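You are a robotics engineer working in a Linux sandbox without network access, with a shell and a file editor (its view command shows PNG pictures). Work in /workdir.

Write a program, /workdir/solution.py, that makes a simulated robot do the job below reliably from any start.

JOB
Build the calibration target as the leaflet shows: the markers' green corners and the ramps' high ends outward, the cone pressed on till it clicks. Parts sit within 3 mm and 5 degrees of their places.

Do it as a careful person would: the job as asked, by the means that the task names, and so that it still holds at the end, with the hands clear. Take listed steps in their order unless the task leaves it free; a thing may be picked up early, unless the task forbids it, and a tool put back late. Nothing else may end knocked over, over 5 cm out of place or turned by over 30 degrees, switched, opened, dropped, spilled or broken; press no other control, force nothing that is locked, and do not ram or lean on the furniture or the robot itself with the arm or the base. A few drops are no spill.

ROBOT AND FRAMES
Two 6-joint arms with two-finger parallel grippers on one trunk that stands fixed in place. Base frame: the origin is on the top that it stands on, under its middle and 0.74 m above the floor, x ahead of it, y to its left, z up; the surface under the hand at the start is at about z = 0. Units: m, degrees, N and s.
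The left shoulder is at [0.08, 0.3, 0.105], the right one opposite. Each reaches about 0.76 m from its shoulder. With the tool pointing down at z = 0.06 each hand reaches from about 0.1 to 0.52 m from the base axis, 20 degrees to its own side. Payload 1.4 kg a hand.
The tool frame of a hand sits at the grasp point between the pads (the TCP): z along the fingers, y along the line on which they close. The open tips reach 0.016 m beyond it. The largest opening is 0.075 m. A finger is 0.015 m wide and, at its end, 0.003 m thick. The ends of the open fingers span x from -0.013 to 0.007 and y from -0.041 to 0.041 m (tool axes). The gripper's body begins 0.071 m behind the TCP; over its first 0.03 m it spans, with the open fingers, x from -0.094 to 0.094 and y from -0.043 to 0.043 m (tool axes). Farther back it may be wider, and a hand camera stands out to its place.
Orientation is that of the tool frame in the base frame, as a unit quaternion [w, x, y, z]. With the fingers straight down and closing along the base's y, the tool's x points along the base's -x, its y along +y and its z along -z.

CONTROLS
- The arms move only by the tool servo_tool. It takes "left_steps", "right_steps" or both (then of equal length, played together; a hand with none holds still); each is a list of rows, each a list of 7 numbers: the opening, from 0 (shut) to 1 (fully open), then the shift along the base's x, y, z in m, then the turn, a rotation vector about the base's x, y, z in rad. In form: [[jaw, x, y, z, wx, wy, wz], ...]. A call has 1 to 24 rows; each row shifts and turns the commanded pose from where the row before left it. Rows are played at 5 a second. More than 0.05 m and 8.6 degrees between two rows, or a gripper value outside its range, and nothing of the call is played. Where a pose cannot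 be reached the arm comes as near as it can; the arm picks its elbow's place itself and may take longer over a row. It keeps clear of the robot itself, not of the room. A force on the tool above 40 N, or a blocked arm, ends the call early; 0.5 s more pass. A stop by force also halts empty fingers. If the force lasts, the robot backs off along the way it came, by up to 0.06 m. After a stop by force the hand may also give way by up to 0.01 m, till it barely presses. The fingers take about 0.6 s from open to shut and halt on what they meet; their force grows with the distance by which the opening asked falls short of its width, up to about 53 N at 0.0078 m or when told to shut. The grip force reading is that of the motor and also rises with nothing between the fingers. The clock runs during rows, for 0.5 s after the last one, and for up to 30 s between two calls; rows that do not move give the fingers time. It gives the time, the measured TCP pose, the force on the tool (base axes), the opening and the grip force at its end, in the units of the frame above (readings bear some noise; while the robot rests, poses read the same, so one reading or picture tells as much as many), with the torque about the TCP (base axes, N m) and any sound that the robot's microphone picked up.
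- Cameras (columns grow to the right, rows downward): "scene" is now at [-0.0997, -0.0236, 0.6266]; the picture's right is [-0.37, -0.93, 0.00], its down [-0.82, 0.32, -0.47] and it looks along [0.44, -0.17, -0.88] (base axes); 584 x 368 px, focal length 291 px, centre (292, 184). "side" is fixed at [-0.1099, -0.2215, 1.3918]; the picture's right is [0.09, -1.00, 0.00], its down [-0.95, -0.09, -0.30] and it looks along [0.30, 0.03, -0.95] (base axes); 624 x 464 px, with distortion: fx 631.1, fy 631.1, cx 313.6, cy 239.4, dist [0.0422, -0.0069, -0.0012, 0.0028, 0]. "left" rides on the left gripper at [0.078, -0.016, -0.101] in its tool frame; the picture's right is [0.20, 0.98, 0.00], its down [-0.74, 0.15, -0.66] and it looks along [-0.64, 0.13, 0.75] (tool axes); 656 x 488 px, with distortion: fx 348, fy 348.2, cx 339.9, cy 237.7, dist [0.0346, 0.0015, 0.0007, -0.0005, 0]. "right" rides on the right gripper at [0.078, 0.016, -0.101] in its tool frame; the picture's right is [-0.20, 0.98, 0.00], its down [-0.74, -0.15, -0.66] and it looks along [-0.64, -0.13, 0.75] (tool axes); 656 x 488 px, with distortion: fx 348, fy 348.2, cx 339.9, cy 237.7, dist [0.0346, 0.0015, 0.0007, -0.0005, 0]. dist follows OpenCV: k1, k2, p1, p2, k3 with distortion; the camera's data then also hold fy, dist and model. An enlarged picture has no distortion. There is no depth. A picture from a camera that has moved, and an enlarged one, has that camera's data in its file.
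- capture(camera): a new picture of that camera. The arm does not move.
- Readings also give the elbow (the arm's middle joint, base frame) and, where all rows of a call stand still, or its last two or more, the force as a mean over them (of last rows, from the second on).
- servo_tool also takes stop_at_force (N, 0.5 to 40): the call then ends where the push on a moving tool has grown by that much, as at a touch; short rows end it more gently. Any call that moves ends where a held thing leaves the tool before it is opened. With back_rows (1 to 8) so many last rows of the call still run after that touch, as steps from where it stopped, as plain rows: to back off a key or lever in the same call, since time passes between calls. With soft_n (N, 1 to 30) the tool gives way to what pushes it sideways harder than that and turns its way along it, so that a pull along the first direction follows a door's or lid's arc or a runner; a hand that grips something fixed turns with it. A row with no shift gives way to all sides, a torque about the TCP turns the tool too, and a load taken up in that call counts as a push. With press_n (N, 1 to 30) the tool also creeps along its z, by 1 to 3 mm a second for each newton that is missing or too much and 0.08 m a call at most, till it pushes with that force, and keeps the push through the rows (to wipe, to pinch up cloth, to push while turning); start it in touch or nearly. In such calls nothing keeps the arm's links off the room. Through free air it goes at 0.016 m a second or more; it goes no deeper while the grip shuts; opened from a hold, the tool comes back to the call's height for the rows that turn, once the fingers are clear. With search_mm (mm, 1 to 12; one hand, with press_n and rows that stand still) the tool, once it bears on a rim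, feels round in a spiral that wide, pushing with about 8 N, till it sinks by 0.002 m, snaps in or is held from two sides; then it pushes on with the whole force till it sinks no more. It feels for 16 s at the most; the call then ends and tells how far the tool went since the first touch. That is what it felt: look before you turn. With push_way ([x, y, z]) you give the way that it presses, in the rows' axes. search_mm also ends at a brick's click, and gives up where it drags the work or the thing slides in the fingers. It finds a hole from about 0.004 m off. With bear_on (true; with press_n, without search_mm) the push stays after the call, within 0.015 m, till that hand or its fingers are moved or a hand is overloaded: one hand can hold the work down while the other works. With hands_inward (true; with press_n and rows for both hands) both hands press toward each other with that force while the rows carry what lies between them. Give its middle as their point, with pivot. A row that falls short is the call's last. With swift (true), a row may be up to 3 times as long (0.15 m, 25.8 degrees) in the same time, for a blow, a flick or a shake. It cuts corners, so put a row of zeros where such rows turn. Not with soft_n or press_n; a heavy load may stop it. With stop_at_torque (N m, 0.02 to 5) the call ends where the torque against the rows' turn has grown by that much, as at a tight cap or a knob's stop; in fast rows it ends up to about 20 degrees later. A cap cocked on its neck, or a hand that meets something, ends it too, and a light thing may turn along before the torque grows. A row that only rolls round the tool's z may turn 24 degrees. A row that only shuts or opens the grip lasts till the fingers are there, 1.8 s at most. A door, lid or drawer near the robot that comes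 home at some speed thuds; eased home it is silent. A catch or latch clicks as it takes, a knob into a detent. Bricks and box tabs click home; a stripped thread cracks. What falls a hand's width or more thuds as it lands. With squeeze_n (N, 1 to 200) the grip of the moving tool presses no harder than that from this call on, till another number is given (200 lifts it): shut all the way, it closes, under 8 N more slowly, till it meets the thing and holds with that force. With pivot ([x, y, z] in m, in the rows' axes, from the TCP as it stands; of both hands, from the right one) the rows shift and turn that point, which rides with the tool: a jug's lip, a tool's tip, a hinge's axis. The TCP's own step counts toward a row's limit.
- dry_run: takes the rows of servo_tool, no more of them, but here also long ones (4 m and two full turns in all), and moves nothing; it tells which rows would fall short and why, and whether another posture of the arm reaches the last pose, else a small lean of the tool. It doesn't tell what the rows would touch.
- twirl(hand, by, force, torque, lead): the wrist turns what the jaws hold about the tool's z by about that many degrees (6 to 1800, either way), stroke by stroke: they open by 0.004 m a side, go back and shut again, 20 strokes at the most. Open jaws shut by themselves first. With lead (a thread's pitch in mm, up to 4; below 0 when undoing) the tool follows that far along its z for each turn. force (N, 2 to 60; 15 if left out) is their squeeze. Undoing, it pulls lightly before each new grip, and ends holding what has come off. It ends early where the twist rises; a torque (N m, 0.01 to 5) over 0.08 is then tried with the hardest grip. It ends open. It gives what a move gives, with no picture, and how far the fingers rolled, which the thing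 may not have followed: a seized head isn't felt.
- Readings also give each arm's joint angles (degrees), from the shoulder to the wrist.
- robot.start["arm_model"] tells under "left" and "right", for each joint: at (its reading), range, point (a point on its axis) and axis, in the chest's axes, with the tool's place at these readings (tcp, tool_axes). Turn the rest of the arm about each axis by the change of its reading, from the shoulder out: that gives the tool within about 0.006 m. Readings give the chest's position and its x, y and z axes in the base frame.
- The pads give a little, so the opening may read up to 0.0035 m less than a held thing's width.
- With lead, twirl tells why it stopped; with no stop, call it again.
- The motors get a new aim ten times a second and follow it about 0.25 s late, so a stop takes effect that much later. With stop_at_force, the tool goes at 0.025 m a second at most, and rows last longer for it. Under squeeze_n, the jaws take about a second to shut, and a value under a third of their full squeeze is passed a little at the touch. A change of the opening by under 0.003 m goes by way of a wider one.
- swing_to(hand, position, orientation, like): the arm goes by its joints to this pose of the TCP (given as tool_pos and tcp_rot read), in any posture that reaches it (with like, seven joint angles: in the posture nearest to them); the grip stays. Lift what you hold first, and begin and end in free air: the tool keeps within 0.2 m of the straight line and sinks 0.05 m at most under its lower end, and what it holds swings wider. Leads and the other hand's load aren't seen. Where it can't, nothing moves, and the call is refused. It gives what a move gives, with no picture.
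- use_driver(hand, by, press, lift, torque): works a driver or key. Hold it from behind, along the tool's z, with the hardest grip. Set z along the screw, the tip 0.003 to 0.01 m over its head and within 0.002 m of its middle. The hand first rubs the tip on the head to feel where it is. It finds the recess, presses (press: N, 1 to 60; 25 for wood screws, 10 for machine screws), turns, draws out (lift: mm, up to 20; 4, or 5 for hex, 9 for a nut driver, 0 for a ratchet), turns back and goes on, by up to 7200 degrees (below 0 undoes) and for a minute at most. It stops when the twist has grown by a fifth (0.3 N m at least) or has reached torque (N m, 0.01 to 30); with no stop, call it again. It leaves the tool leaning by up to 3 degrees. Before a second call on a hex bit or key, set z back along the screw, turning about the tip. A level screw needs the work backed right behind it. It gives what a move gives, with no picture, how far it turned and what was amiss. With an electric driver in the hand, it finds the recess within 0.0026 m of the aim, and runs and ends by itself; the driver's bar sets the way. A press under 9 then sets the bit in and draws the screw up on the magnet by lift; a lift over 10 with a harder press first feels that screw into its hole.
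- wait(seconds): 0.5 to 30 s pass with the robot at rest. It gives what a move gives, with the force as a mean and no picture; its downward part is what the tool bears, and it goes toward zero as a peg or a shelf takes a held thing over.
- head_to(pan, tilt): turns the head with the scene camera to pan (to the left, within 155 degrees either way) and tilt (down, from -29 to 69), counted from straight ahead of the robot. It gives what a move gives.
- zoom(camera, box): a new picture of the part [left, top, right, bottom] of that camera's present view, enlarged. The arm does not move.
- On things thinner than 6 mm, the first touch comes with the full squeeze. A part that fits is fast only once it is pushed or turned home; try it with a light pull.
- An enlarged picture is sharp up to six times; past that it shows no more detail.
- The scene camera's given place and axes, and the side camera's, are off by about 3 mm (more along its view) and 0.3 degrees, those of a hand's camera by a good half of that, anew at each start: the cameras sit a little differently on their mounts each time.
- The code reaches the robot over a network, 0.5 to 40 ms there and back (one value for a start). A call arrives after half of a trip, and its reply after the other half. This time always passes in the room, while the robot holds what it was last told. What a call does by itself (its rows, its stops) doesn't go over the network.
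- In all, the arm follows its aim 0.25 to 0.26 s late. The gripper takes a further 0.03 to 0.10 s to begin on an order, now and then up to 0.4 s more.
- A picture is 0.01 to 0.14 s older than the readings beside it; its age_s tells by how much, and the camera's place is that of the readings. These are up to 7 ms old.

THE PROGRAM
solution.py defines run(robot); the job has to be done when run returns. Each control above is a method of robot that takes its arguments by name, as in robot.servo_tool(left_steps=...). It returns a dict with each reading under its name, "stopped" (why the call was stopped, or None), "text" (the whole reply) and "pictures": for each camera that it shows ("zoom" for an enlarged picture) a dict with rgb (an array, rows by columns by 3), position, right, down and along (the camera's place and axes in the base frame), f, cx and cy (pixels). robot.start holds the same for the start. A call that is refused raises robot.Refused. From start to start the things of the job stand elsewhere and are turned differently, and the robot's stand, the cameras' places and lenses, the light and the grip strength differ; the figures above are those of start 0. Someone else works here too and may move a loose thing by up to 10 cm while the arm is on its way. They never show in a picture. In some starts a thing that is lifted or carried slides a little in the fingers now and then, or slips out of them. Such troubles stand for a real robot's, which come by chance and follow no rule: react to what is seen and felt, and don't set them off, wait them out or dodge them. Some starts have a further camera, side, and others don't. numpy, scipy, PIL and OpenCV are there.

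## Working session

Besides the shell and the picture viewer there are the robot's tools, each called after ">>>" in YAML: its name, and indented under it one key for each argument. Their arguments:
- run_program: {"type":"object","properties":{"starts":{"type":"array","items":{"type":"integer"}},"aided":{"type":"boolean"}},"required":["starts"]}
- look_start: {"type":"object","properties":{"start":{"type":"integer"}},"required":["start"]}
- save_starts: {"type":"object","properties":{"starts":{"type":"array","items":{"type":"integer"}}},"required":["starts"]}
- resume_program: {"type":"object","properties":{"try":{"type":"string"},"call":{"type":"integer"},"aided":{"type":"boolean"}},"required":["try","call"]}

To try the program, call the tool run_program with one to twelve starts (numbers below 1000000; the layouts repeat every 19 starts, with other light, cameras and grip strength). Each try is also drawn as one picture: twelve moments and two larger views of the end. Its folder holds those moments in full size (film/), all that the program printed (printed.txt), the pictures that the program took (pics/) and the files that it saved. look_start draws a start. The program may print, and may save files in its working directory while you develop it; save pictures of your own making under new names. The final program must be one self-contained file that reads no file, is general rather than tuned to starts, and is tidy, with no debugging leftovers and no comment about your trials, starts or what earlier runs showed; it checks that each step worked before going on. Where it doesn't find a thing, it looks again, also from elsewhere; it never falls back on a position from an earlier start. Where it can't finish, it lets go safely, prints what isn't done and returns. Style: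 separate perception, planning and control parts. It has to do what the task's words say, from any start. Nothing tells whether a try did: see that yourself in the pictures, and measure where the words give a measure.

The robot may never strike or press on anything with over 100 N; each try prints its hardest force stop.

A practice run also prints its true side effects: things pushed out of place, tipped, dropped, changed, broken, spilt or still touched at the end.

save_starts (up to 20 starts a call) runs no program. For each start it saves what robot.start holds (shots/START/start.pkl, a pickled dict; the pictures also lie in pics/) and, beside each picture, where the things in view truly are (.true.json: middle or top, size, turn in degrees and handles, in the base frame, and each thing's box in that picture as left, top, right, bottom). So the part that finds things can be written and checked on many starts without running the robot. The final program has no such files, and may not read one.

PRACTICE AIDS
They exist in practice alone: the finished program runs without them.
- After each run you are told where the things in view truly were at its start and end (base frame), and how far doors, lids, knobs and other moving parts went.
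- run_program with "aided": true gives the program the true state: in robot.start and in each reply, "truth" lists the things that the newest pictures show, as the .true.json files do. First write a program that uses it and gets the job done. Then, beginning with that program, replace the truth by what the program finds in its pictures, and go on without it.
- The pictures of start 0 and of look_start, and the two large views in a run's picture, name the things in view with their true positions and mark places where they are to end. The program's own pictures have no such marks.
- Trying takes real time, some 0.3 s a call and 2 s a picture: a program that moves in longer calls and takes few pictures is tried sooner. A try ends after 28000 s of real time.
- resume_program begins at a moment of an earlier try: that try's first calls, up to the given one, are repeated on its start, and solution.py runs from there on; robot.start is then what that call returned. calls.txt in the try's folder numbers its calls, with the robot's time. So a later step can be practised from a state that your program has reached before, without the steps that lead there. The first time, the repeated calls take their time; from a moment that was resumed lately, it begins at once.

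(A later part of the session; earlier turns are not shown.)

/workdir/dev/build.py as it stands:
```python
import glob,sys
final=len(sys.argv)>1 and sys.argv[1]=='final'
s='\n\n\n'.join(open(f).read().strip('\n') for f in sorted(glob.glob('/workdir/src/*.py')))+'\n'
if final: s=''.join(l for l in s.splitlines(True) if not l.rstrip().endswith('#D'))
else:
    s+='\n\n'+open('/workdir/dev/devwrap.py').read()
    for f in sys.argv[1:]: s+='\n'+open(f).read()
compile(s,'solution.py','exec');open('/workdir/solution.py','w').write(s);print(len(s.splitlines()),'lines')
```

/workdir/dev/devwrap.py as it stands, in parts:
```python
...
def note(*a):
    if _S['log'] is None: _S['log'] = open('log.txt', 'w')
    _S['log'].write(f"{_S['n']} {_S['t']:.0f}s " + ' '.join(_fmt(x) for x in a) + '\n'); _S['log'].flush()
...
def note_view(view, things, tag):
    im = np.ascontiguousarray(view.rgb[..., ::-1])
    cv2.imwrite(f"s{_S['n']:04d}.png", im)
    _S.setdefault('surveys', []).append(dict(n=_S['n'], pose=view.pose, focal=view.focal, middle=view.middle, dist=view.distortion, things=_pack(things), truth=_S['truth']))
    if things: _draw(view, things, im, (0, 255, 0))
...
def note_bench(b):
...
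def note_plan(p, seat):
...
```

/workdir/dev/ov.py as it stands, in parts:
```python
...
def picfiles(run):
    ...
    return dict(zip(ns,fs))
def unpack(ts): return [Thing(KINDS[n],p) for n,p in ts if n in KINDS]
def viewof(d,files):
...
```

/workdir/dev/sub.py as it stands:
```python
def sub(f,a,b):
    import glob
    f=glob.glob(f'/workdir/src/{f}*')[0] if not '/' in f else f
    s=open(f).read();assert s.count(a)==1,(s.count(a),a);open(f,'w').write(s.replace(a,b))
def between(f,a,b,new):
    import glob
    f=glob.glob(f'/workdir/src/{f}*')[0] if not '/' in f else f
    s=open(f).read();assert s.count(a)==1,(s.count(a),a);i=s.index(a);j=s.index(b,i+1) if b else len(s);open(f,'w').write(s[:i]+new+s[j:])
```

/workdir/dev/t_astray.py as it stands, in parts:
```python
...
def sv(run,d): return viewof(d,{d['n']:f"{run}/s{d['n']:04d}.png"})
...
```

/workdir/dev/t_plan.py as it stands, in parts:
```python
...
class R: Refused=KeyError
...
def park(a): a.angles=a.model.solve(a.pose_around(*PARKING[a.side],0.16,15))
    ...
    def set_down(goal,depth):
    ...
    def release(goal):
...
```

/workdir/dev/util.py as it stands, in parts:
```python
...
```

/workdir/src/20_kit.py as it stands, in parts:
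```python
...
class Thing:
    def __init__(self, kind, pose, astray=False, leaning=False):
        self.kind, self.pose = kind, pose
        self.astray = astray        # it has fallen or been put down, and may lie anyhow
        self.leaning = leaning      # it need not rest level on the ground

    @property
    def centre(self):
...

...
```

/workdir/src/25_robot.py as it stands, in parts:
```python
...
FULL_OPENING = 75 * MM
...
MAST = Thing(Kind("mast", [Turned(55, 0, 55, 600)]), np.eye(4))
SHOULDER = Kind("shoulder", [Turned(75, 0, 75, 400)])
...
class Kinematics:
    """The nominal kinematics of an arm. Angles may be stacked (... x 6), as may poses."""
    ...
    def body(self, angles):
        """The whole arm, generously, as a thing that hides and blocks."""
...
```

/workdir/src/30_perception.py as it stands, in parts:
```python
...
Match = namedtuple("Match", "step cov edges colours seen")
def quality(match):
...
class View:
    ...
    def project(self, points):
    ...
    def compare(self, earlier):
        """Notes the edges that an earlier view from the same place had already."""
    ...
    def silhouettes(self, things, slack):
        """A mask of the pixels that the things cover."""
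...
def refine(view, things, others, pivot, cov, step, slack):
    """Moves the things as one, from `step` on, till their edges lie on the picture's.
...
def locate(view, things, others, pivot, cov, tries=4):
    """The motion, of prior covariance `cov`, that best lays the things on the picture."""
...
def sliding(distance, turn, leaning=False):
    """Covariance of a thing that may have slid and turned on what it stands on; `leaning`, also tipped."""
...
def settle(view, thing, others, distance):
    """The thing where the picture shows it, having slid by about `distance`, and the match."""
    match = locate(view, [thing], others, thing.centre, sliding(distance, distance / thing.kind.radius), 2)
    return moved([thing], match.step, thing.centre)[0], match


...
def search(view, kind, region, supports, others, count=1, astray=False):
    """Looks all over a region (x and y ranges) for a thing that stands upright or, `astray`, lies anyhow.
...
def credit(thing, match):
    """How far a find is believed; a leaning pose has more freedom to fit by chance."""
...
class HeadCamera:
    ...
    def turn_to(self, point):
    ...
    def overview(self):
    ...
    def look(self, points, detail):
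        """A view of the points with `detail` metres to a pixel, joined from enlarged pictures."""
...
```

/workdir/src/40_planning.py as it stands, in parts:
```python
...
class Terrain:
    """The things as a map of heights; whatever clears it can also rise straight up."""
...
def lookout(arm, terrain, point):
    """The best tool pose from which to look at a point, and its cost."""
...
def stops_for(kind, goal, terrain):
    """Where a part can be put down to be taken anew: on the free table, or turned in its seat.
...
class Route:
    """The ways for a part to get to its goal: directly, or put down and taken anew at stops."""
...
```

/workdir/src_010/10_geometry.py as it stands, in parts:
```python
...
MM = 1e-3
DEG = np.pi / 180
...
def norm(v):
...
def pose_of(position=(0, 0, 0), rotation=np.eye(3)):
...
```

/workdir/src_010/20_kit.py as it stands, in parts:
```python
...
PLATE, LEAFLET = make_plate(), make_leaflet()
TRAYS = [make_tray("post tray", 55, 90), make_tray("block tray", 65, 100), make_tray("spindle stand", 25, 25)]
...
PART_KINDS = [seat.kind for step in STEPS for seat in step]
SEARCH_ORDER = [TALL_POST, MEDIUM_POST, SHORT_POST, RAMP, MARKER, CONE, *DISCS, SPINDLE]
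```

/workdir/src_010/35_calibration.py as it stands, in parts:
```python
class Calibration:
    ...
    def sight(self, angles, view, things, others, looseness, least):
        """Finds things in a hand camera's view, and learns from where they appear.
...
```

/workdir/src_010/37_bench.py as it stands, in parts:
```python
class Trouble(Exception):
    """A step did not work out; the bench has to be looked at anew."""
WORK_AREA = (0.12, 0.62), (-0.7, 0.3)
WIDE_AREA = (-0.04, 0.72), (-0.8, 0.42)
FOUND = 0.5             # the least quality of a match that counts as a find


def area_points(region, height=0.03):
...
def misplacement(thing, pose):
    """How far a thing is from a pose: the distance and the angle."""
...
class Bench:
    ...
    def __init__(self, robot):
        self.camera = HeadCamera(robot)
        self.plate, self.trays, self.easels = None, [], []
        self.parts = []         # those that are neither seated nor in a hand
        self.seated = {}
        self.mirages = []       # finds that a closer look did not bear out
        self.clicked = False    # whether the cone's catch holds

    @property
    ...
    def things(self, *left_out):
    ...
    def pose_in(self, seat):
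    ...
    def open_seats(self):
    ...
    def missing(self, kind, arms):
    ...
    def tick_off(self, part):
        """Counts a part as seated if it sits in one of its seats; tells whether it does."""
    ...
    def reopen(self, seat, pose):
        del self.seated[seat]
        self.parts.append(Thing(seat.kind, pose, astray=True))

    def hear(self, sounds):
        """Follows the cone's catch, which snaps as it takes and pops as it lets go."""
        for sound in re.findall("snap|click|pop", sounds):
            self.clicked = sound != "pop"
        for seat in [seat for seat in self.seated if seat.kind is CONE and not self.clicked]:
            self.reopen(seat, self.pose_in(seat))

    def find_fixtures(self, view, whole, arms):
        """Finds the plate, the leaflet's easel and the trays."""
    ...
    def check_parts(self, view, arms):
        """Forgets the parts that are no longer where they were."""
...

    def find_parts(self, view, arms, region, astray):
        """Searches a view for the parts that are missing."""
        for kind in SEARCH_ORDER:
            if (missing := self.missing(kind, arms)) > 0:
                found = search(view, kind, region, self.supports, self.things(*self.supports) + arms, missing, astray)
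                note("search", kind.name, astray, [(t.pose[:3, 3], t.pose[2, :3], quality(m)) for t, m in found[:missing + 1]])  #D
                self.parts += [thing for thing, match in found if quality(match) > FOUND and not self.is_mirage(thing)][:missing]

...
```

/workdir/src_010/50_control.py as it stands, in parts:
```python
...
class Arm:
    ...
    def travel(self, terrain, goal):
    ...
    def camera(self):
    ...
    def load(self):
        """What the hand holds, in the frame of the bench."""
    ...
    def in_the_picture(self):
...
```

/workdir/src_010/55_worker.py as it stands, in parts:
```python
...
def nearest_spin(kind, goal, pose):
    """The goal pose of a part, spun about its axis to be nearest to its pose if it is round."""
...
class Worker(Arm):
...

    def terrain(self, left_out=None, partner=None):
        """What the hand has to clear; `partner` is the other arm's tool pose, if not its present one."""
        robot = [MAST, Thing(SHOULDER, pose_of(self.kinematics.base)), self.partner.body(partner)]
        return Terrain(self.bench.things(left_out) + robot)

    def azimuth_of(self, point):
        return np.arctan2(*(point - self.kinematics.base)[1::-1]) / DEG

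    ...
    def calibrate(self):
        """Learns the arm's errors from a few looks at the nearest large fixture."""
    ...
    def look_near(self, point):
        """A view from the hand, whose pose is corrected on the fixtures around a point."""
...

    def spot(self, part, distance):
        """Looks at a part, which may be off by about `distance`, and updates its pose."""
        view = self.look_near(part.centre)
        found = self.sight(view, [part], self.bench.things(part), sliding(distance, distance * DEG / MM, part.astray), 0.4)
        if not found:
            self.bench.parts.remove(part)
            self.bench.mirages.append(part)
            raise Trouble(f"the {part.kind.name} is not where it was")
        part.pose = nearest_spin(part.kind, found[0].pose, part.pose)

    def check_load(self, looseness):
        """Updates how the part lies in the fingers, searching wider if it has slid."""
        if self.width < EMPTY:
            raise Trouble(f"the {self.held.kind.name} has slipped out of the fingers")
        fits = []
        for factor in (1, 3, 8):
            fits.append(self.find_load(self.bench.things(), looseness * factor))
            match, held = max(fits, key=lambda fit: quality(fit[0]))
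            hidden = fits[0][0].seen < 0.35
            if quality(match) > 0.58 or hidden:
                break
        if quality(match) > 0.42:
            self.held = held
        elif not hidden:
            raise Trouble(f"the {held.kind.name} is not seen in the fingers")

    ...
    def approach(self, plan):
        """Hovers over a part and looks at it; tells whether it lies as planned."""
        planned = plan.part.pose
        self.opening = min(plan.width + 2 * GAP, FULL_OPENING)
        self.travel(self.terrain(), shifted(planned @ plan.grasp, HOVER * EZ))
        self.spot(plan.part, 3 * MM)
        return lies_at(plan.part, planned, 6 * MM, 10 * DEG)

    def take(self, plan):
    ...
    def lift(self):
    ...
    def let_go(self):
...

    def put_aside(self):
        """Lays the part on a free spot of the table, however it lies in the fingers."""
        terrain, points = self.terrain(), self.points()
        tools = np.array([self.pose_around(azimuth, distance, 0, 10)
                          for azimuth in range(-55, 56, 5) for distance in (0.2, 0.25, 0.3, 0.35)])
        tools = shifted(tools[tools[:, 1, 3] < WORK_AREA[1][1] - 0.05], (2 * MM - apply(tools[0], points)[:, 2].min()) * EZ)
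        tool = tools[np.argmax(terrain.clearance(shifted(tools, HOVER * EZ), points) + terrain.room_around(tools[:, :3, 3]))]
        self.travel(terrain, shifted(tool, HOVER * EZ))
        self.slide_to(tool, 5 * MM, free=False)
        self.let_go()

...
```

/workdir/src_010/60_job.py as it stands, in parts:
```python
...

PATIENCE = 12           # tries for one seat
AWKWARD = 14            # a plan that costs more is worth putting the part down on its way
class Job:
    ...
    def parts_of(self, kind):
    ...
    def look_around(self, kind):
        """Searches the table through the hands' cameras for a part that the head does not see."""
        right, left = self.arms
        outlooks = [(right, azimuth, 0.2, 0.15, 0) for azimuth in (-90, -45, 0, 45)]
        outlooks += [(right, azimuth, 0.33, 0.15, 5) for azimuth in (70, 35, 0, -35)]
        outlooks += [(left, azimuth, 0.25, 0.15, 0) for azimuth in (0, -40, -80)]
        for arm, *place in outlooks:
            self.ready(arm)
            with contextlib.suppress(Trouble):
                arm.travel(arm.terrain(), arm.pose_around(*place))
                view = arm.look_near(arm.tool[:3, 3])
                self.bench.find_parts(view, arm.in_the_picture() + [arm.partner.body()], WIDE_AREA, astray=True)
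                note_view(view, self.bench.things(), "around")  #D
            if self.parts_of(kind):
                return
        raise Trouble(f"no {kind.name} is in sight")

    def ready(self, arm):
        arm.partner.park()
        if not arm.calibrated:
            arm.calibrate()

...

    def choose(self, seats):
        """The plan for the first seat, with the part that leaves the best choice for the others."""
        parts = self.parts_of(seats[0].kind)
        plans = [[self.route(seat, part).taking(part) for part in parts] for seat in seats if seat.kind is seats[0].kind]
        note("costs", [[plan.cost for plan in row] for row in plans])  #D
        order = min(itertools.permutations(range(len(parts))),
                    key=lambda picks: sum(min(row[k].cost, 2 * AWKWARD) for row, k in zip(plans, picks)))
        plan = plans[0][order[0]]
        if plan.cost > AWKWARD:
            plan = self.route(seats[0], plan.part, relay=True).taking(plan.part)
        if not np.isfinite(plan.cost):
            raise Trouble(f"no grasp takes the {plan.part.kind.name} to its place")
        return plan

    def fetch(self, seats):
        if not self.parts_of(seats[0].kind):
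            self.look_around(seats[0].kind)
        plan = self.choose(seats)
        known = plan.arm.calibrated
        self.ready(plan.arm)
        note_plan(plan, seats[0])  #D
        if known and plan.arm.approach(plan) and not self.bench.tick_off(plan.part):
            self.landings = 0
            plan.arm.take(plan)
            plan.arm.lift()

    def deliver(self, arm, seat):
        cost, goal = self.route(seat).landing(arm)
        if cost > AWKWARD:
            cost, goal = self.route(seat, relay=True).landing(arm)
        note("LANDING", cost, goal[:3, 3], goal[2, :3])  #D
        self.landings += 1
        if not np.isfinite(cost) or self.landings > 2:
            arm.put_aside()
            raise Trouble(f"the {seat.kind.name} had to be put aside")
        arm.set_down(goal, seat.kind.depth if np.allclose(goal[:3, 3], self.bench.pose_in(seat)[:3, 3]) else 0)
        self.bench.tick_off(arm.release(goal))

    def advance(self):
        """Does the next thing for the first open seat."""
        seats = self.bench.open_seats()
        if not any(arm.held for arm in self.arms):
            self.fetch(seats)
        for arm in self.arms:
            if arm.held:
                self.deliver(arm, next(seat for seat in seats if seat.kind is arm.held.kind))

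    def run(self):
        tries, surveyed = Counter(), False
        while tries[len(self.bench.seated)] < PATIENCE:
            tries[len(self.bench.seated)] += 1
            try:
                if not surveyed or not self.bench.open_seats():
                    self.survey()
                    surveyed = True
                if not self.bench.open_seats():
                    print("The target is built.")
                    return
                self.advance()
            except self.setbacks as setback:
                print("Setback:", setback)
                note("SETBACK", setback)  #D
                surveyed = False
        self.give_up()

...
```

```bash
cd /workdir/dev && cat lib.py t_plan.py t_lie.py t_astray.py ov.py; ls ../runs
```

```text
import glob,sys
sys.path.insert(0,'/workdir/dev')
from util import *
for _f in sorted(glob.glob('/workdir/src/*.py')):
    exec(compile(open(_f).read(),_f,'exec'),globals())
def draw(view,things,im=None,col=(0,255,0),others=None,k=1):
    if im is None:
        im=bgr(view.rgb).copy()
        if k!=1: im=cv2.resize(im,None,fx=k,fy=k,interpolation=cv2.INTER_CUBIC)
    for t in things:
        c=view.outline([t],others)[0]
        for p in (view.project(c[:,:3])+.5)*k-.5:
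            x,y=int(round(p[0])),int(round(p[1]))
            if 0<=x<im.shape[1] and 0<=y<im.shape[0]: im[y,x]=col
    return im
exec(compile(open('/workdir/dev/devwrap.py').read(),'devwrap','exec'),globals())
_S['log']=sys.stdout
def note_view(*a): pass
import sys,time;sys.path.insert(0,'/workdir/dev')
from lib import *
import lib
class R: Refused=KeyError
def setup(st):
    r=R();r.start=load(f'/workdir/shots/{st%19}/start.pkl');L=load(f'/workdir/runs/005_start{st}/log.pkl')
    job=Job(r);b=job.bench
    b.camera.turn_to=lambda p:None;b.camera.overview=lambda:View(L['whole']);b.camera.look=lambda p,d:b.camera.corrected(L['mos'])
    for a in job.arms: park(a)
    b.survey([a.body() for a in job.arms]);return job
def park(a): a.angles=a.model.solve(a.pose_around(*PARKING[a.side],0.16,15))
def leg(job):
    b=job.bench;seats=b.open_seats()
    t0=time.time();p=job.choose(seats);note_plan(p,seats[0]);t1=time.time();a=p.arm;park(a.partner)
    a.width=a.opening=p.width+2*GAP
    path=travel_path(a,a.terrain(),a.points(),shifted(p.part.pose@p.grasp,HOVER*EZ));a.angles=path[-1]
    b.parts.remove(p.part);a.held=Thing(p.part.kind,inverse(p.grasp));a.width=p.width;a.opening=0
    def set_down(goal,depth):
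        a.angles=travel_path(a,a.terrain(),a.points(),shifted(goal@p.grasp,(depth+15*MM)*EZ))[-1];b.hear('snap')
    def release(goal):
        a.held=None;b.parts.append(Thing(p.part.kind,goal));return b.parts[-1]
    a.set_down,a.release=set_down,release
    job.landings=0
    job.deliver(a,seats[0]);print('times',round(t1-t0,1),round(time.time()-t1,1))
if __name__=='__main__':
    job=setup(int(sys.argv[1]))
    if len(sys.argv)>2:
        job.parts_of(CONE)[0].pose=pose_of([.53,.2,0])
    while job.bench.open_seats(): leg(job)
from t_plan import *
import pickle,os
lib._S['log']=open('/dev/null','w')
job=setup(21);b=job.bench;allparts=list(b.parts)
rng=np.random.default_rng(0)
seats=[s for st in STEPS for s in st]
idx=[int(a) for a in sys.argv[1:]] or [0,2,4,5,9,10,12,13]
for i in idx:
    seat=seats[i];kind=seat.kind;b.parts=list(allparts);b.seated={}
    for s in seats[:i+1]:
        b.parts.remove(job.parts_of(s.kind)[0])
        if s is not seat: b.seated[s]=Thing(s.kind,b.pose_in(s))
    T=Terrain(b.things())
    for rest in kind.rests(1):
        res=[];t0=time.time()
        while len(res)<int(os.environ.get("N",10)):
            xy=rng.uniform([.15,-.6],[.46,-.03 if kind.symmetry else .18]);z=ground_heights(xy[None],b.supports)[0]
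            p=Thing(kind,pose_of([*xy,z],rot(EZ*rng.uniform(0,6.28)))@rest,True)
            pts=apply(p.pose,kind.skin[:,:3]);h=T.layers[0][T.cells(pts)]
            if np.abs(h-z).max()>1e-3: continue
            b.parts.append(p);plan=job.route(seat,p).taking(p)
            if plan.cost>AWKWARD: plan=job.route(seat,p,True).taking(p)
            b.parts.remove(p);res.append(f"{plan.cost:.0f}{'^' if z else ''}")
        print(seat.name,'up',np.round(rest[2,:3],2),'stable' if any(r[2,:3]@rest[2,:3]>.99 for r in kind.rests(12)) else '',' '.join(res),round(time.time()-t0),'s',flush=True)
import sys,time;sys.path.insert(0,'/workdir/dev')
from ov import *
import lib
def sv(run,d): return viewof(d,{d['n']:f"{run}/s{d['n']:04d}.png"})
def crop(view,t,things,half=.045,size=220):
    c=view.project(t);r=half*view.scale_at(t);k=size/2/r
    im=cv2.warpAffine(bgr(view.rgb),np.c_[k*np.eye(2),size/2-k*c],(size,size),flags=cv2.INTER_CUBIC)
    for th in things:
        for p in (view.project(view.outline([th])[0][:,:3])-c)*k+size/2: cv2.circle(im,tuple(np.int32(p+.5).tolist()),0,(255,0,255),-1)
    return im
def show(f): return ' | '.join(f"{np.round(t.centre,3)} up{np.round(t.pose[2,:3],1)}{'L' if t.leaning else ''} {quality(m):.2f}={m.edges:.2f}*{m.colours:.2f}" for t,m in f)
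if __name__=='__main__':
  ims=[]
  for run,i in (('runs/010_start15',1),('runs/010_start13',2)):
    L=load(run+'/log.pkl');a=sv(run,L['surveys'][0]);b=sv(run,L['surveys'][i]);b.compare(a)
    th=[t for t in unpack(L['surveys'][i]['things']) if t.pose[2,2]>.99];sup=[t for t in th if t.kind in [PLATE]+TRAYS];oth=[t for t in th if t not in sup]
    K=Kinematics(L['start']['arm_model']['right'],L['start']['chest position']);q=[w for w in L['wrench'] if w['side']=='right' and w['n']<=L['surveys'][i]['n']][-1]['motors']
    t0=time.time();f=search(b,MARKER,WIDE_AREA,sup,oth+[K.body(q)],1,True);print(round(time.time()-t0),show(f[:4]))
    ims+=[crop(b,t.centre,[t]) for t,m in f[:4]]
  mont(ims,'view/a.png',4,1,None)
  for s in (16,18,203):
    run=f'runs/010_start{s}';L=load(run+'/log.pkl');b=sv(run,L['surveys'][0])
    th=[t for t in unpack(L['surveys'][0]['things']) if t.kind not in (RAMP,MARKER)];sup=[t for t in th if t.kind in [PLATE]+TRAYS];oth=[t for t in th if t not in sup]
    t0=time.time();f=search(b,RAMP,WORK_AREA,sup,oth+[K.body(q)],2);print(round(time.time()-t0),show(f[:3]))
# overlay: python3 dev/ov.py rundir out cols scale n1 n2 ...
import sys,os,json;sys.path.insert(0,'/workdir/dev')
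from lib import *
KINDS={k.name:k for k in [PLATE,LEAFLET,PALM]+TRAYS+PART_KINDS};KINDS['finger1']=FINGERS[1];KINDS['finger-1']=FINGERS[-1]
def picfiles(run):
    calls=[l.split() for l in open(run+'/calls.txt')];ns=[int(c[0]) for c in calls if c[3] in('capture','zoom')]
    fs=sorted([f for f in glob.glob(run+'/pics/*.png')+glob.glob(run+'/pics/*.jpg') if not os.path.basename(f).startswith('000')],key=lambda f:int(os.path.basename(f).split('_')[0]))
    return dict(zip(ns,fs))
def unpack(ts): return [Thing(KINDS[n],p) for n,p in ts if n in KINDS]
def viewof(d,files):
    v=View(dict(rgb=bgr(cv2.imread(files[d['n']])),position=d['pose'][:3,3],right=d['pose'][:3,0],down=d['pose'][:3,1],along=d['pose'][:3,2],f=d['focal'][0],fy=d['focal'][1],cx=d['middle'][0]+.5,cy=d['middle'][1]+.5,dist=d['dist']))
    return v
if __name__=='__main__':
    run=sys.argv[1];L=load(run+'/log.pkl');F=picfiles(run);ims=[];labs=[]
    for n in map(int,sys.argv[5:]):
        im=cv2.imread(F[n])
        for d in L['views']:
            if d['n']==n: im=draw(viewof(d,F),moved(unpack(d['things']),d['match'][0],d['pivot']),im,others=unpack(d['others']))
        ims.append(im);labs.append(str(n))
    mont(ims,sys.argv[2],int(sys.argv[3]),float(sys.argv[4]),labs)
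002_start0
003_start0
003_start10
003_start5
004_start0
004_start13
004_start15
004_start3
004_start5
004_start8
005_start21
005_start22
005_start25
005_start26
005_start27
005_start29
005_start31
005_start32
005_start33
005_start37
006_start0
006_start21
007_start0
008_start0
008_start21
009_start0
009_start1
009_start10
009_start11
009_start2
009_start3
009_start4
009_start5
009_start6
009_start7
009_start8
009_start9
010_start101
010_start12
010_start13
010_start14
010_start15
010_start16
010_start17
010_start18
010_start203
010_start307
```

View /workdir/start0/pics/000_scene.png

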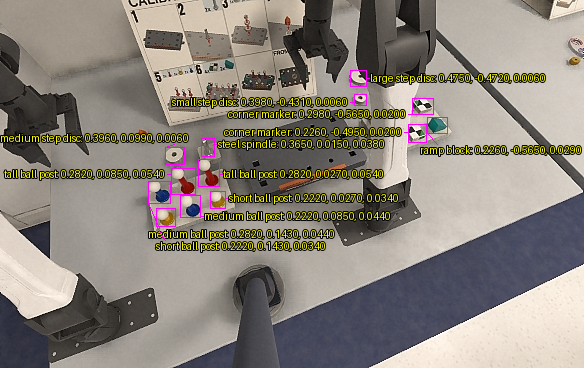

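```bash
cd /workdir && rm -f view/* && cat > dev/t_mask.py <<'E'
import sys;sys.path.insert(0,'/workdir/dev')
from t_astray import *
run,i='runs/010_start15',1
L=load(run+'/log.pkl');b=sv(run,L['surveys'][i]);im=bgr(b.rgb).copy();print(im.shape)
for side in ('right','left'):
    K=Kinematics(L['start']['arm_model'][side],L['start']['chest position']);q=[w for w in L['wrench'] if w['side']==side and w['n']<=L['surveys'][i]['n']][-1]['motors']
    m=b.silhouettes([K.body(q)],1);cv2.drawContours(im,cv2.findContours(m,cv2.RETR_LIST,cv2.CHAIN_APPROX_SIMPLE)[0],-1,(0,255,0),2)
    print(K.base)
for reg,col in ((WORK_AREA,(255,0,0)),(WIDE_AREA,(0,0,255))):
    (a,c),(d,e)=reg;cv2.polylines(im,[np.int32(b.project(np.array([(a,d,0),(a,e,0),(c,e,0),(c,d,0)])))],True,col,2)
cv2.imwrite('view/a.png',cv2.resize(im,None,fx=.6,fy=.6,interpolation=cv2.INTER_AREA))
E
python3 dev/t_mask.py; grep -h SETBACK runs/010*/log.txt | sed 's/^[0-9]* [0-9]*s //' | sort | uniq -c
```

```text
(1000, 1534, 3)
[ 0.0602 -0.3     0.    ]
[0.0602 0.3    0.    ]
     19 SETBACK no grasp takes the corner marker to its place
      1 SETBACK the cone is not where it was
      6 SETBACK the corner marker is not where it was
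      3 SETBACK the ramp block is not where it was
      1 SETBACK the right arm stopped short: stopped in row 10 (right hand): the held thing left the tool; the commanded pose is now the measured one
      1 SETBACK the right arm stopped short: stopped in row 8 (right hand): the held thing left the tool; the commanded pose is now the measured one
      1 SETBACK the small step disc is not where it was
```

View /workdir/view/a.png

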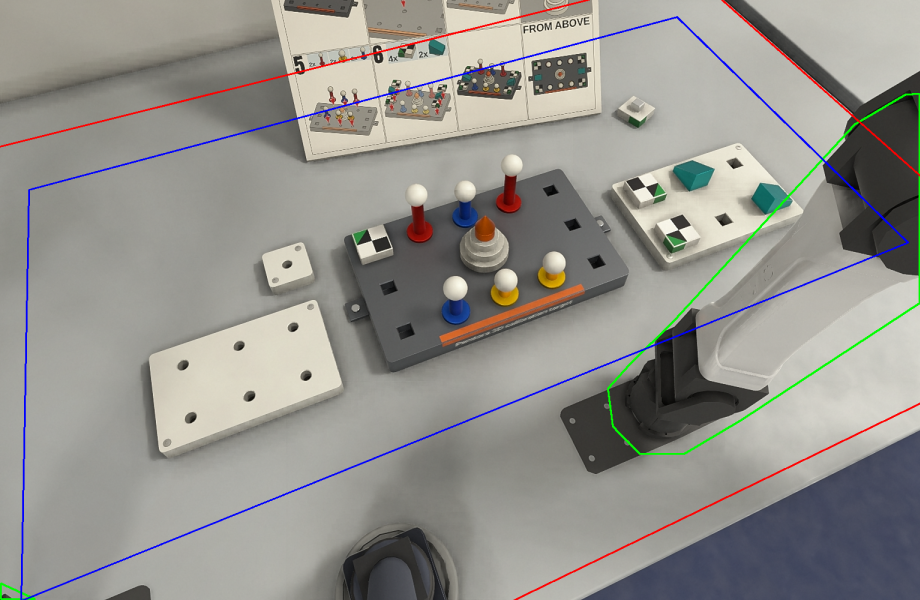

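```bash
cd /workdir && cat > /tmp/e.py <<'E'
import sys;sys.path.insert(0,'/workdir/dev')
from sub import *
sub('20','''        self.astray = astray        # it has fallen or been put down, and may lie anyhow
        self.leaning = leaning      # it need not rest level on the ground
''','''        self.astray = astray        # it has left the place where it stood at first, and may lie anyhow
        self.leaning = leaning      # it need not rest level on the ground
        self.confirmed = False      # a hand's camera has seen it so
''')
# ---- perception
sub('30','''    match = locate(view, [thing], others, thing.centre, sliding(distance, distance / thing.kind.radius), 2)
''','''    freedom = sliding(distance, distance / thing.kind.radius) + sliding(2 * MM, DEG, thing.leaning) * thing.leaning
    match = locate(view, [thing], others, thing.centre, freedom, 2)
''')
# ---- bench
sub('37','''FOUND = 0.5             # the least quality of a match that counts as a find
''','''FOUND = 0.5             # the least quality of a match that counts as a find
SUSPECTED = 0.33        # and of one that is worth a closer look
''')
sub('37','''        self.mirages = []       # finds that a closer look did not bear out
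''','''        self.mirages = []       # finds that a closer look did not bear out
        self.first_view = None  # of the bench before anything was moved
''')
sub('37','''self.parts.append(Thing(seat.kind, pose, astray=True))''','''self.parts.append(Thing(seat.kind, pose, astray=True, leaning=True))''')
between('37','    def find_parts(',None,'''    def trust(self, thing, match):
        """The credit of a find, less for each time that a closer look found nothing there."""
        refuted = sum(other.kind is thing.kind and norm(other.centre - thing.centre) < 20 * MM for other in self.mirages)
        return credit(thing, match) * 0.75 ** refuted

    def find_parts(self, view, arms, kind, astray):
        """Searches a view for the missing parts of a kind, standing upright or `astray`."""
        if (missing := self.missing(kind, arms)) > 0:
            region, least = (WIDE_AREA, SUSPECTED) if astray else (WORK_AREA, FOUND)
            found = search(view, kind, region, self.supports, self.things(*self.supports) + arms, missing, astray)
            note("search", kind.name, astray, [(t.centre, t.pose[2, :3], quality(m)) for t, m in found[:missing + 2]])  #D
            for thing, match in sorted(found, key=lambda find: -self.trust(*find))[:missing]:
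                if self.trust(thing, match) > least:
                    self.parts.append(Thing(kind, thing.pose, astray or bool(self.first_view), thing.leaning))

    def survey(self, arms):
        """Looks over the bench; `arms` are the things of the robot that hide parts of it."""
        if not self.plate:
            self.camera.turn_to(area_points(WORK_AREA).mean(0))
        whole = self.camera.overview()
        view = self.camera.look(area_points(WORK_AREA), 0.75 * MM)
        self.find_fixtures(view, whole, arms)
        self.check_parts(view, arms)
        if self.first_view:
            view.compare(self.first_view)
        for astray, kind in itertools.product((False, True) if self.first_view else (False,), SEARCH_ORDER):
            self.find_parts(view, arms, kind, astray)
        self.first_view = self.first_view or view
        note_view(view, self.things(), "survey")  #D
        note_bench(self)  #D
''')
# ---- worker
between('55','    def spot(','    def check_load(','''    def spot(self, part, distance):
        """Looks at a part, which may be off by about `distance`, and updates its pose."""
        view = self.look_near(part.centre)
        found = self.sight(view, [part], self.bench.things(part), sliding(distance, distance * DEG / MM, part.leaning), 0.4)
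        if not found:
            self.bench.parts.remove(part)
            self.bench.mirages += [part] * part.astray
            raise Trouble(f"the {part.kind.name} is not where it was")
        part.pose, part.confirmed = nearest_spin(part.kind, found[0].pose, part.pose), True

    def identify(self, part):
        """Looks whether a part lies otherwise than thought: nearby, or with another side up."""
        view, bench = self.look_near(part.centre), self.bench
        others = bench.things(part, *bench.supports) + self.in_the_picture()
        region = [(middle - 30 * MM, middle + 30 * MM) for middle in part.centre[:2]]
        finds = search(view, part.kind, region, bench.supports, others, astray=True)[:1]
        former = settle(view, part, bench.supports + others, 3 * MM)
        thing, _ = max(finds + [former], key=lambda find: credit(*find) * (1.1 if find is former else 1))
        note("identify", [(t.centre, t.pose[2, :3], t.leaning, quality(m)) for t, m in [former] + finds])  #D
        part.pose, part.leaning = nearest_spin(part.kind, thing.pose, part.pose), thing.leaning
        note_view(view, bench.things(), "identify")  #D

''')
sub('55','''        self.spot(plan.part, 3 * MM)
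''','''        if plan.part.astray:
            self.identify(plan.part)
        self.spot(plan.part, 3 * MM)
''')
between('55','    def release(','    def put_aside(','''    def release(self, goal, depth):
        """Lets go of the part and, if it went into its seat, looks how it sits there."""
        part = Thing(self.held.kind, goal, astray=True, leaning=depth > 0)
        self.bench.parts.append(part)
        self.let_go()
        if depth:
            self.spot(part, 1.5 * MM)
            note("released", np.divide(misplacement(part, goal), (MM, DEG)))  #D
            self.bench.tick_off(part)

''')
# ---- job
sub('60','PATIENCE = 12 ','PATIENCE = 20 ')
sub('60','''self.bench.find_parts(view, arm.in_the_picture() + [arm.partner.body()], WIDE_AREA, astray=True)''',
'''self.bench.find_parts(view, arm.in_the_picture() + arm.own_bulk(), kind, astray=True)''')
between('55','    def terrain(','    def azimuth_of(','''    def own_bulk(self, partner=None):
        """The rest of the robot; `partner` is the other arm's tool pose, if not its present one."""
        return [MAST, Thing(SHOULDER, pose_of(self.kinematics.base)), self.partner.body(partner)]

    def terrain(self, left_out=None, partner=None):
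        """What the hand has to clear."""
        return Terrain(self.bench.things(left_out) + self.own_bulk(partner))

''')
between('60','    def ready(','    def choose(','''    def inspect(self, part):
        """Has a close look at a part that lies astray, with the hand that gets the best view."""
        cost, tool, arm = min(((*lookout(arm, terrain, part.centre), arm) for arm, terrain in self.terrains().items()),
                              key=lambda option: option[0])
        note("INSPECT", part.kind.name, part.centre, arm.side, cost)  #D
        if not np.isfinite(cost):
            self.bench.doubt(part)
            raise Trouble(f"no hand gets near the {part.kind.name}")
        self.ready(arm)
        arm.opening = FULL_OPENING
        arm.travel(arm.terrain(), tool)
        arm.identify(part)
        arm.spot(part, 3 * MM)
        self.bench.tick_off(part)

    def ready(self, arm):
        arm.partner.park()
        if not arm.calibrated:
            arm.calibrate()

    def terrains(self, left_out=None):
        return {arm: arm.terrain(left_out, arm.partner.parking) for arm in self.arms}

    def route(self, seat, part=None, relay=False):
        terrains, goal = self.terrains(part), self.bench.pose_in(seat)
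        return Route(terrains, seat.kind, goal, stops_for(seat.kind, goal, terrains[self.arms[0]]) if relay else ())

''')
sub('55','''            self.bench.parts.remove(part)
            self.bench.mirages += [part] * part.astray
''','''            self.bench.doubt(part)
''')
sub('37','''    def hear(''','''    def doubt(self, part):
        """Forgets a part that a closer look did not bear out."""
        self.parts.remove(part)
        if part.astray:
            self.mirages.append(part)

    def hear(''')
sub('60','''        parts = self.parts_of(seats[0].kind)
        plans''','''        parts = self.parts_of(seats[0].kind)
        parts = [part for part in parts if part.astray] or parts
        plans''')
between('60','    def fetch(','    def deliver(','''    def fetch(self, seats):
        plan = self.choose(seats)
        known = plan.arm.calibrated
        self.ready(plan.arm)
        note_plan(plan, seats[0])  #D
        if known and plan.arm.approach(plan) and not self.bench.tick_off(plan.part):
            self.landings = 0
            plan.arm.take(plan)
            plan.arm.lift()

''')
sub('60','''        arm.set_down(goal, seat.kind.depth if np.allclose(goal[:3, 3], self.bench.pose_in(seat)[:3, 3]) else 0)
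        self.bench.tick_off(arm.release(goal))
''','''        depth = seat.kind.depth if np.allclose(goal[:3, 3], self.bench.pose_in(seat)[:3, 3]) else 0
        arm.set_down(goal, depth)
        arm.release(goal, depth)
''')
between('60','    def advance(','    def run(self','''    def advance(self):
        """Does the next thing for the first open seat."""
        seats = self.bench.open_seats()
        parts = self.parts_of(seats[0].kind)
        if carriers := [arm for arm in self.arms if arm.held]:
            self.deliver(carriers[0], next(seat for seat in seats if seat.kind is carriers[0].held.kind))
        elif vague := [part for part in parts if part.astray and not part.confirmed]:
            self.inspect(vague[0])
        elif parts:
            self.fetch(seats)
        else:
            self.look_around(seats[0].kind)

''')
sub('60','PATIENCE = 20           # tries for one seat','PATIENCE = 30           # things to try for one seat')
E
python3 /tmp/e.py && python3 dev/build.py && cd dev && sed -i 's/def release(goal):/def release(goal,depth):/; s/a.held=None;b.parts.append(Thing(p.part.kind,goal));return b.parts\[-1\]/a.held=None;b.parts.append(Thing(p.part.kind,goal,True));b.tick_off(b.parts[-1])/' t_plan.py && (timeout 500 python3 t_plan.py 21 | grep -E "search|PLAN|LANDING|tight|Error|Trouble|quality" | cut -c1-170)
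```

```text
2073 lines
0 0s plate quality 0.84
0 0s search leaflet [[[0.5502 -0.202 0.] 0.78] [[0.5184 -0.3057 0.] 0.4431]]
0 0s search post tray [[[0.2571 0.0838 0.] 0.89] [[0.2777 -0.4854 0.] 0.4903]]
0 0s search block tray [[[0.2678 -0.4956 0.] 0.83] [[0.3027 -0.4604 -0.] 0.4304]]
0 0s search spindle stand [[[0.3702 0.0141 0.] 0.79] [[0.4712 0.0617 0.] 0.3184]]
0 0s search red ball post False [[[0.2873 0.0262 0.0534] [0. -0. 1.00] 0.6842] [[0.2871 0.0841 0.0534] [0. -0. 1.00] 0.6661] [[0.2873 0.142 0.0534] [-0. -0. 1.00] 0.1999]
0 0s search blue ball post False [[[0.2871 0.142 0.0434] [0. -0. 1.00] 0.691] [[0.2272 0.0841 0.0434] [0. -0. 1.00] 0.6541]]
0 0s search yellow ball post False [[[0.2273 0.0262 0.0334] [0. -0. 1.00] 0.5717] [[0.2274 0.142 0.0334] [0. 0. 1.00] 0.5293]]
0 0s search ramp block False [[[0.2316 -0.5657 0.0284] [-0. 0. 1.00] 0.85] [[0.3041 -0.4955 0.0284] [0. 0. 1.00] 0.83]]
0 0s search corner marker False [[[0.3041 -0.5657 0.0194] [-0. 0. 1.00] 0.6924] [[0.3039 -0.4256 0.0193] [0. -0. 1.00] 0.6658] [[0.2318 -0.4257 0.0193] [0. 0. 1.00] 0.657
0 0s search cone False [[[0.4139 0.0977 0.0161] [0. 0. 1.00] 0.6199] [[0.2037 -0.125 0.0418] [-0. -0. 1.00] 0.1167] [[0.219 -0.249 0.0418] [-0. -0. 1.00] 0.0945]]
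0 0s search large step disc False [[[0.4121 -0.54 0.006] [0. -0. 1.00] 0.71] [[0.3651 0.0112 0.024] [0. 0. 1.00] 0.3065] [[0.2277 -0.4229 0.024] [-0. 0. 1.00] 0.2882]]
0 0s search medium step disc False [[[0.4814 0.0593 0.006] [0. 0. 1.00] 0.83] [[0.285 -0.0526 0.006] [-0. 0. 1.00] 0.2815] [[0.3014 -0.4171 0.024] [0. -0. 1.00] 0.2772]]
0 0s search small step disc False [[[0.4006 -0.382 0.006] [-0. 0. 1.00] 0.6755] [[0.2875 -0.0466 0.006] [-0. -0. 1.00] 0.3626] [[0.2882 -0.3539 0.006] [-0. -0. 1.00] 0.25
0 0s search spindle False [[[0.3701 0.0142 0.0381] [-0. -0. 1.00] 0.6519] [[0.3511 -0.0056 0.0381] [-0. 0. 1.00] 0.2889] [[0.6199 -0.0093 0.0201] [-0. 0. 1.00] 0.2627]]
0 0s PLAN spindle at row 0, column 0 right cost 1.02 from [0.3701 0.0142 0.018] tilt 10 q [45.37 39.53 65.92 64.54 90.06 0.36] real 33
0 0s LANDING 0.2473 [0.2906 -0.2006 0.026] [-0. -0. 1.00]
0 0s PLAN large step disc at row 0, column 0 right cost 0.71 from [0.4121 -0.54 -0.] tilt 10 q [-34.16 36.91 79.16 53.96 89.28 -4.10] real 34
0 0s LANDING 0.3027 [0.2906 -0.2006 0.03] [-0. 0. 1.00]
0 0s PLAN medium step disc at row 0, column 0 right cost 2.99 from [0.4814 0.0593 -0.] tilt 30 q [39.98 47.79 63.72 38.59 87.49 -4.35] real 34
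0 0s LANDING 1.80 [0.2906 -0.2006 0.042] [-0. -0. 1.00]
0 0s path is tight 4
0 0s PLAN small step disc at row 0, column 0 right cost 1.06 from [0.4006 -0.382 -0.] tilt 5 q [-13.65 25.35 97.54 52.12 90.12 1.34] real 35
0 0s path is tight 4
0 0s LANDING 0.86 [0.2906 -0.2006 0.054] [-0. 0. 1.00]
0 0s PLAN cone at row 0, column 0 right cost 4.06 from [0.4139 0.0977 -0.] tilt 25 q [47.50 47.84 62.10 45.58 84.75 -11.36] real 35
0 0s LANDING 2.96 [0.2906 -0.2006 0.066] [-0. -0. 1.00]
0 0s PLAN red ball post at row 1, column -1 right cost 0.96 from [0.2873 0.0262 0.018] tilt 10 q [55.68 28.05 77.86 64.64 86.71 -19.05] real 36
0 0s LANDING 0.3251 [0.3487 -0.2586 0.026] [-0. -0. 1.00]
0 0s PLAN yellow ball post at row -1, column -1 right cost 1.39 from [0.2273 0.0262 0.018] tilt -5 q [54.45 20.15 100.19 58.84 85.07 99.48] real 38
0 0s LANDING 0.3968 [0.2327 -0.2587 0.026] [-0. -0. 1.00]
0 0s PLAN blue ball post at row 1, column 0 right cost 2.09 from [0.2272 0.0841 0.018] tilt 10 q [66.69 33.52 74.02 62.56 88.56 -8.18] real 39
0 0s LANDING 0.3926 [0.3486 -0.2006 0.026] [-0. -0. 1.00]
0 0s PLAN red ball post at row 1, column 1 right cost 1.34 from [0.2871 0.0841 0.018] tilt 15 q [59.40 35.07 67.26 62.67 89.84 -0.58] real 39
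0 0s LANDING 0.4204 [0.3485 -0.1426 0.026] [-0. -0. 1.00]
0 0s PLAN yellow ball post at row -1, column 0 right cost 2.59 from [0.2274 0.142 0.018] tilt 15 q [69.22 42.51 64.03 58.53 88.51 -5.59] real 40
0 0s LANDING 0.4238 [0.2326 -0.2007 0.026] [0. -0. 1.00]
0 0s PLAN blue ball post at row -1, column 1 left cost 1.60 from [0.2871 0.142 0.018] tilt 20 q [35.18 -6.69 124.83 41.94 91.77 4.87] real 41
0 0s LANDING 1.02 [0.2325 -0.1427 0.026] [-0. -0. 1.00]
0 0s PLAN corner marker at row 1, column 2 right cost 4.58 from [0.2319 -0.4957 0.018] tilt -15 q [-58.79 20.89 104.59 67.43 82.30 30.29] real 42
0 0s LANDING 2.75 [0.3485 -0.0846 0.026] [-0. -0. 1.00]
0 0s PLAN corner marker at row -1, column 2 right cost 2.35 from [0.2318 -0.4257 0.018] tilt -15 q [-12.29 -17.96 144.11 50.61 104.65 -102.64] real 44
0 0s LANDING 0.89 [0.2325 -0.0847 0.026] [-0. 0. 1.00]
0 0s PLAN ramp block at row 0, column 2 right cost 7.58 from [0.2316 -0.5657 0.018] tilt 25 q [-62.99 5.66 118.91 43.10 68.08 -59.66] real 44
0 0s LANDING 2.52 [0.2905 -0.0846 0.026] [-0. 0. 1.00]
0 0s PLAN corner marker at row 1, column -2 right cost 2.61 from [0.3039 -0.4256 0.018] tilt 15 q [-27.66 -0.60 124.85 42.39 83.11 -26.80] real 45
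0 0s LANDING 1.63 [0.3488 -0.3166 0.026] [0. -0. 1.00]
0 0s PLAN corner marker at row -1, column -2 right cost 1.07 from [0.3041 -0.5657 0.018] tilt 5 q [-50.22 25.29 93.24 57.61 93.19 39.52] real 45
0 0s LANDING 0.71 [0.2328 -0.3167 0.026] [0. 0. 1.00]
0 0s PLAN ramp block at row 0, column -2 right cost 2.65 from [0.3041 -0.4955 0.018] tilt 20 q [-41.08 4.79 119.43 40.54 76.88 -39.82] real 46
0 0s LANDING 2.03 [0.2908 -0.3166 0.026] [0. -0. 1.00]
```

```bash
cd /workdir && cat > dev/t_q.py <<'E'
import sys;sys.path.insert(0,'/workdir/dev')
from t_astray import *
from collections import defaultdict
H=defaultdict(list);Q=defaultdict(list)
for run in sorted(glob.glob('runs/010*')):
    L=load(run+'/log.pkl');b=sv(run,L['surveys'][0]);th=unpack(L['surveys'][0]['things'])
    for t in th:
        if t.kind in PART_KINDS+TRAYS+[PLATE]:
            H[t.kind.name].append(quality(refine(b,[t],[o for o in th if o is not t],t.centre,sliding(2*MM,2*DEG),np.zeros(6),1)))
    F=picfiles(run)
    for d in L['views']:
        if d['things'][0][0] in ('base plate','finger1') and d['n']%5: continue
        m=Match(*d['match'])
        if quality(m)<0.4: continue
        v=viewof(d,F);m2=refine(v,unpack(d['things']),unpack(d['others']),d['pivot'],d['cov'],m.step,1)
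        inhand=not any(n=='palm' for n,_ in d['others'])
        Q[d['things'][0][0],inhand].append((quality(m),quality(m2),run[-7:],d['n']))
for k,v in H.items(): print(k,np.round(np.percentile(v,[0,10,50]),2))
for k,v in sorted(Q.items()): print(k,len(v),np.round(np.percentile([x[0] for x in v],[0,5,50]),2),np.round(np.percentile([x[1] for x in v],[0,5,50]),2),min(v,key=lambda x:x[1])[2:])
E
timeout 560 python3 dev/t_q.py
```

```text
base plate [0.72 0.79 0.83]
post tray [0.77 0.82 0.95]
block tray [0.73 0.78 0.82]
spindle stand [0.95 0.96 0.96]
red ball post [0.64 0.67 0.72]
blue ball post [0.6  0.66 0.71]
yellow ball post [0.5  0.52 0.6 ]
ramp block [0.27 0.29 0.8 ]
corner marker [0.6  0.62 0.68]
cone [0.58 0.59 0.63]
large step disc [0.73 0.73 0.78]
medium step disc [0.75 0.77 0.81]
small step disc [0.69 0.7  0.73]
spindle [0.58 0.58 0.65]
('base plate', False) 194 [0.41 0.43 0.6 ] [0.4  0.43 0.59] ('start13', 455)
('block tray', False) 112 [0.45 0.51 0.7 ] [0.25 0.46 0.69] ('start13', 398)
('blue ball post', False) 60 [0.63 0.65 0.75] [0.63 0.65 0.76] ('tart203', 245)
('blue ball post', True) 115 [0.71 0.72 0.81] [0.73 0.74 0.82] ('start17', 235)
('cone', False) 30 [0.68 0.69 0.77] [0.66 0.67 0.75] ('start13', 179)
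('cone', True) 55 [0.62 0.63 0.7 ] [0.68 0.69 0.73] ('tart307', 159)
('corner marker', False) 121 [0.43 0.59 0.72] [0.23 0.59 0.72] ('start15', 555)
('corner marker', True) 205 [0.4  0.64 0.7 ] [0.52 0.64 0.71] ('start13', 387)
('finger1', True) 16 [0.67 0.67 0.72] [0.04 0.05 0.09] ('start13', 25)
('large step disc', False) 30 [0.72 0.74 0.82] [0.72 0.74 0.82] ('start12', 57)
('large step disc', True) 54 [0.67 0.77 0.83] [0.66 0.77 0.83] ('start12', 61)
('medium step disc', False) 30 [0.56 0.58 0.69] [0.55 0.57 0.69] ('start14', 125)
('medium step disc', True) 63 [0.43 0.45 0.68] [0.43 0.45 0.66] ('start14', 105)
('post tray', False) 137 [0.42 0.51 0.84] [0.42 0.49 0.82] ('start18', 161)
('ramp block', False) 54 [0.58 0.67 0.84] [0.59 0.67 0.85] ('start14', 478)
('ramp block', True) 109 [0.62 0.63 0.7 ] [0.62 0.63 0.69] ('start15', 486)
('red ball post', False) 60 [0.59 0.62 0.72] [0.58 0.6  0.71] ('start15', 188)
('red ball post', True) 118 [0.74 0.77 0.84] [0.74 0.77 0.85] ('start15', 193)
('small step disc', False) 30 [0.58 0.61 0.72] [0.57 0.61 0.72] ('start15', 110)
('small step disc', True) 50 [0.65 0.65 0.73] [0.63 0.65 0.72] ('start17', 107)
('spindle', False) 30 [0.51 0.57 0.66] [0.5  0.56 0.68] ('tart307', 30)
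('spindle', True) 55 [0.64 0.66 0.73] [0.64 0.66 0.73] ('start18', 46)
('spindle stand', False) 2 [0.71 0.71 0.72] [0.7  0.7  0.72] ('start16', 93)
('yellow ball post', False) 60 [0.48 0.53 0.64] [0.48 0.53 0.65] ('start17', 264)
('yellow ball post', True) 103 [0.65 0.68 0.75] [0.65 0.69 0.76] ('start17', 204)
```

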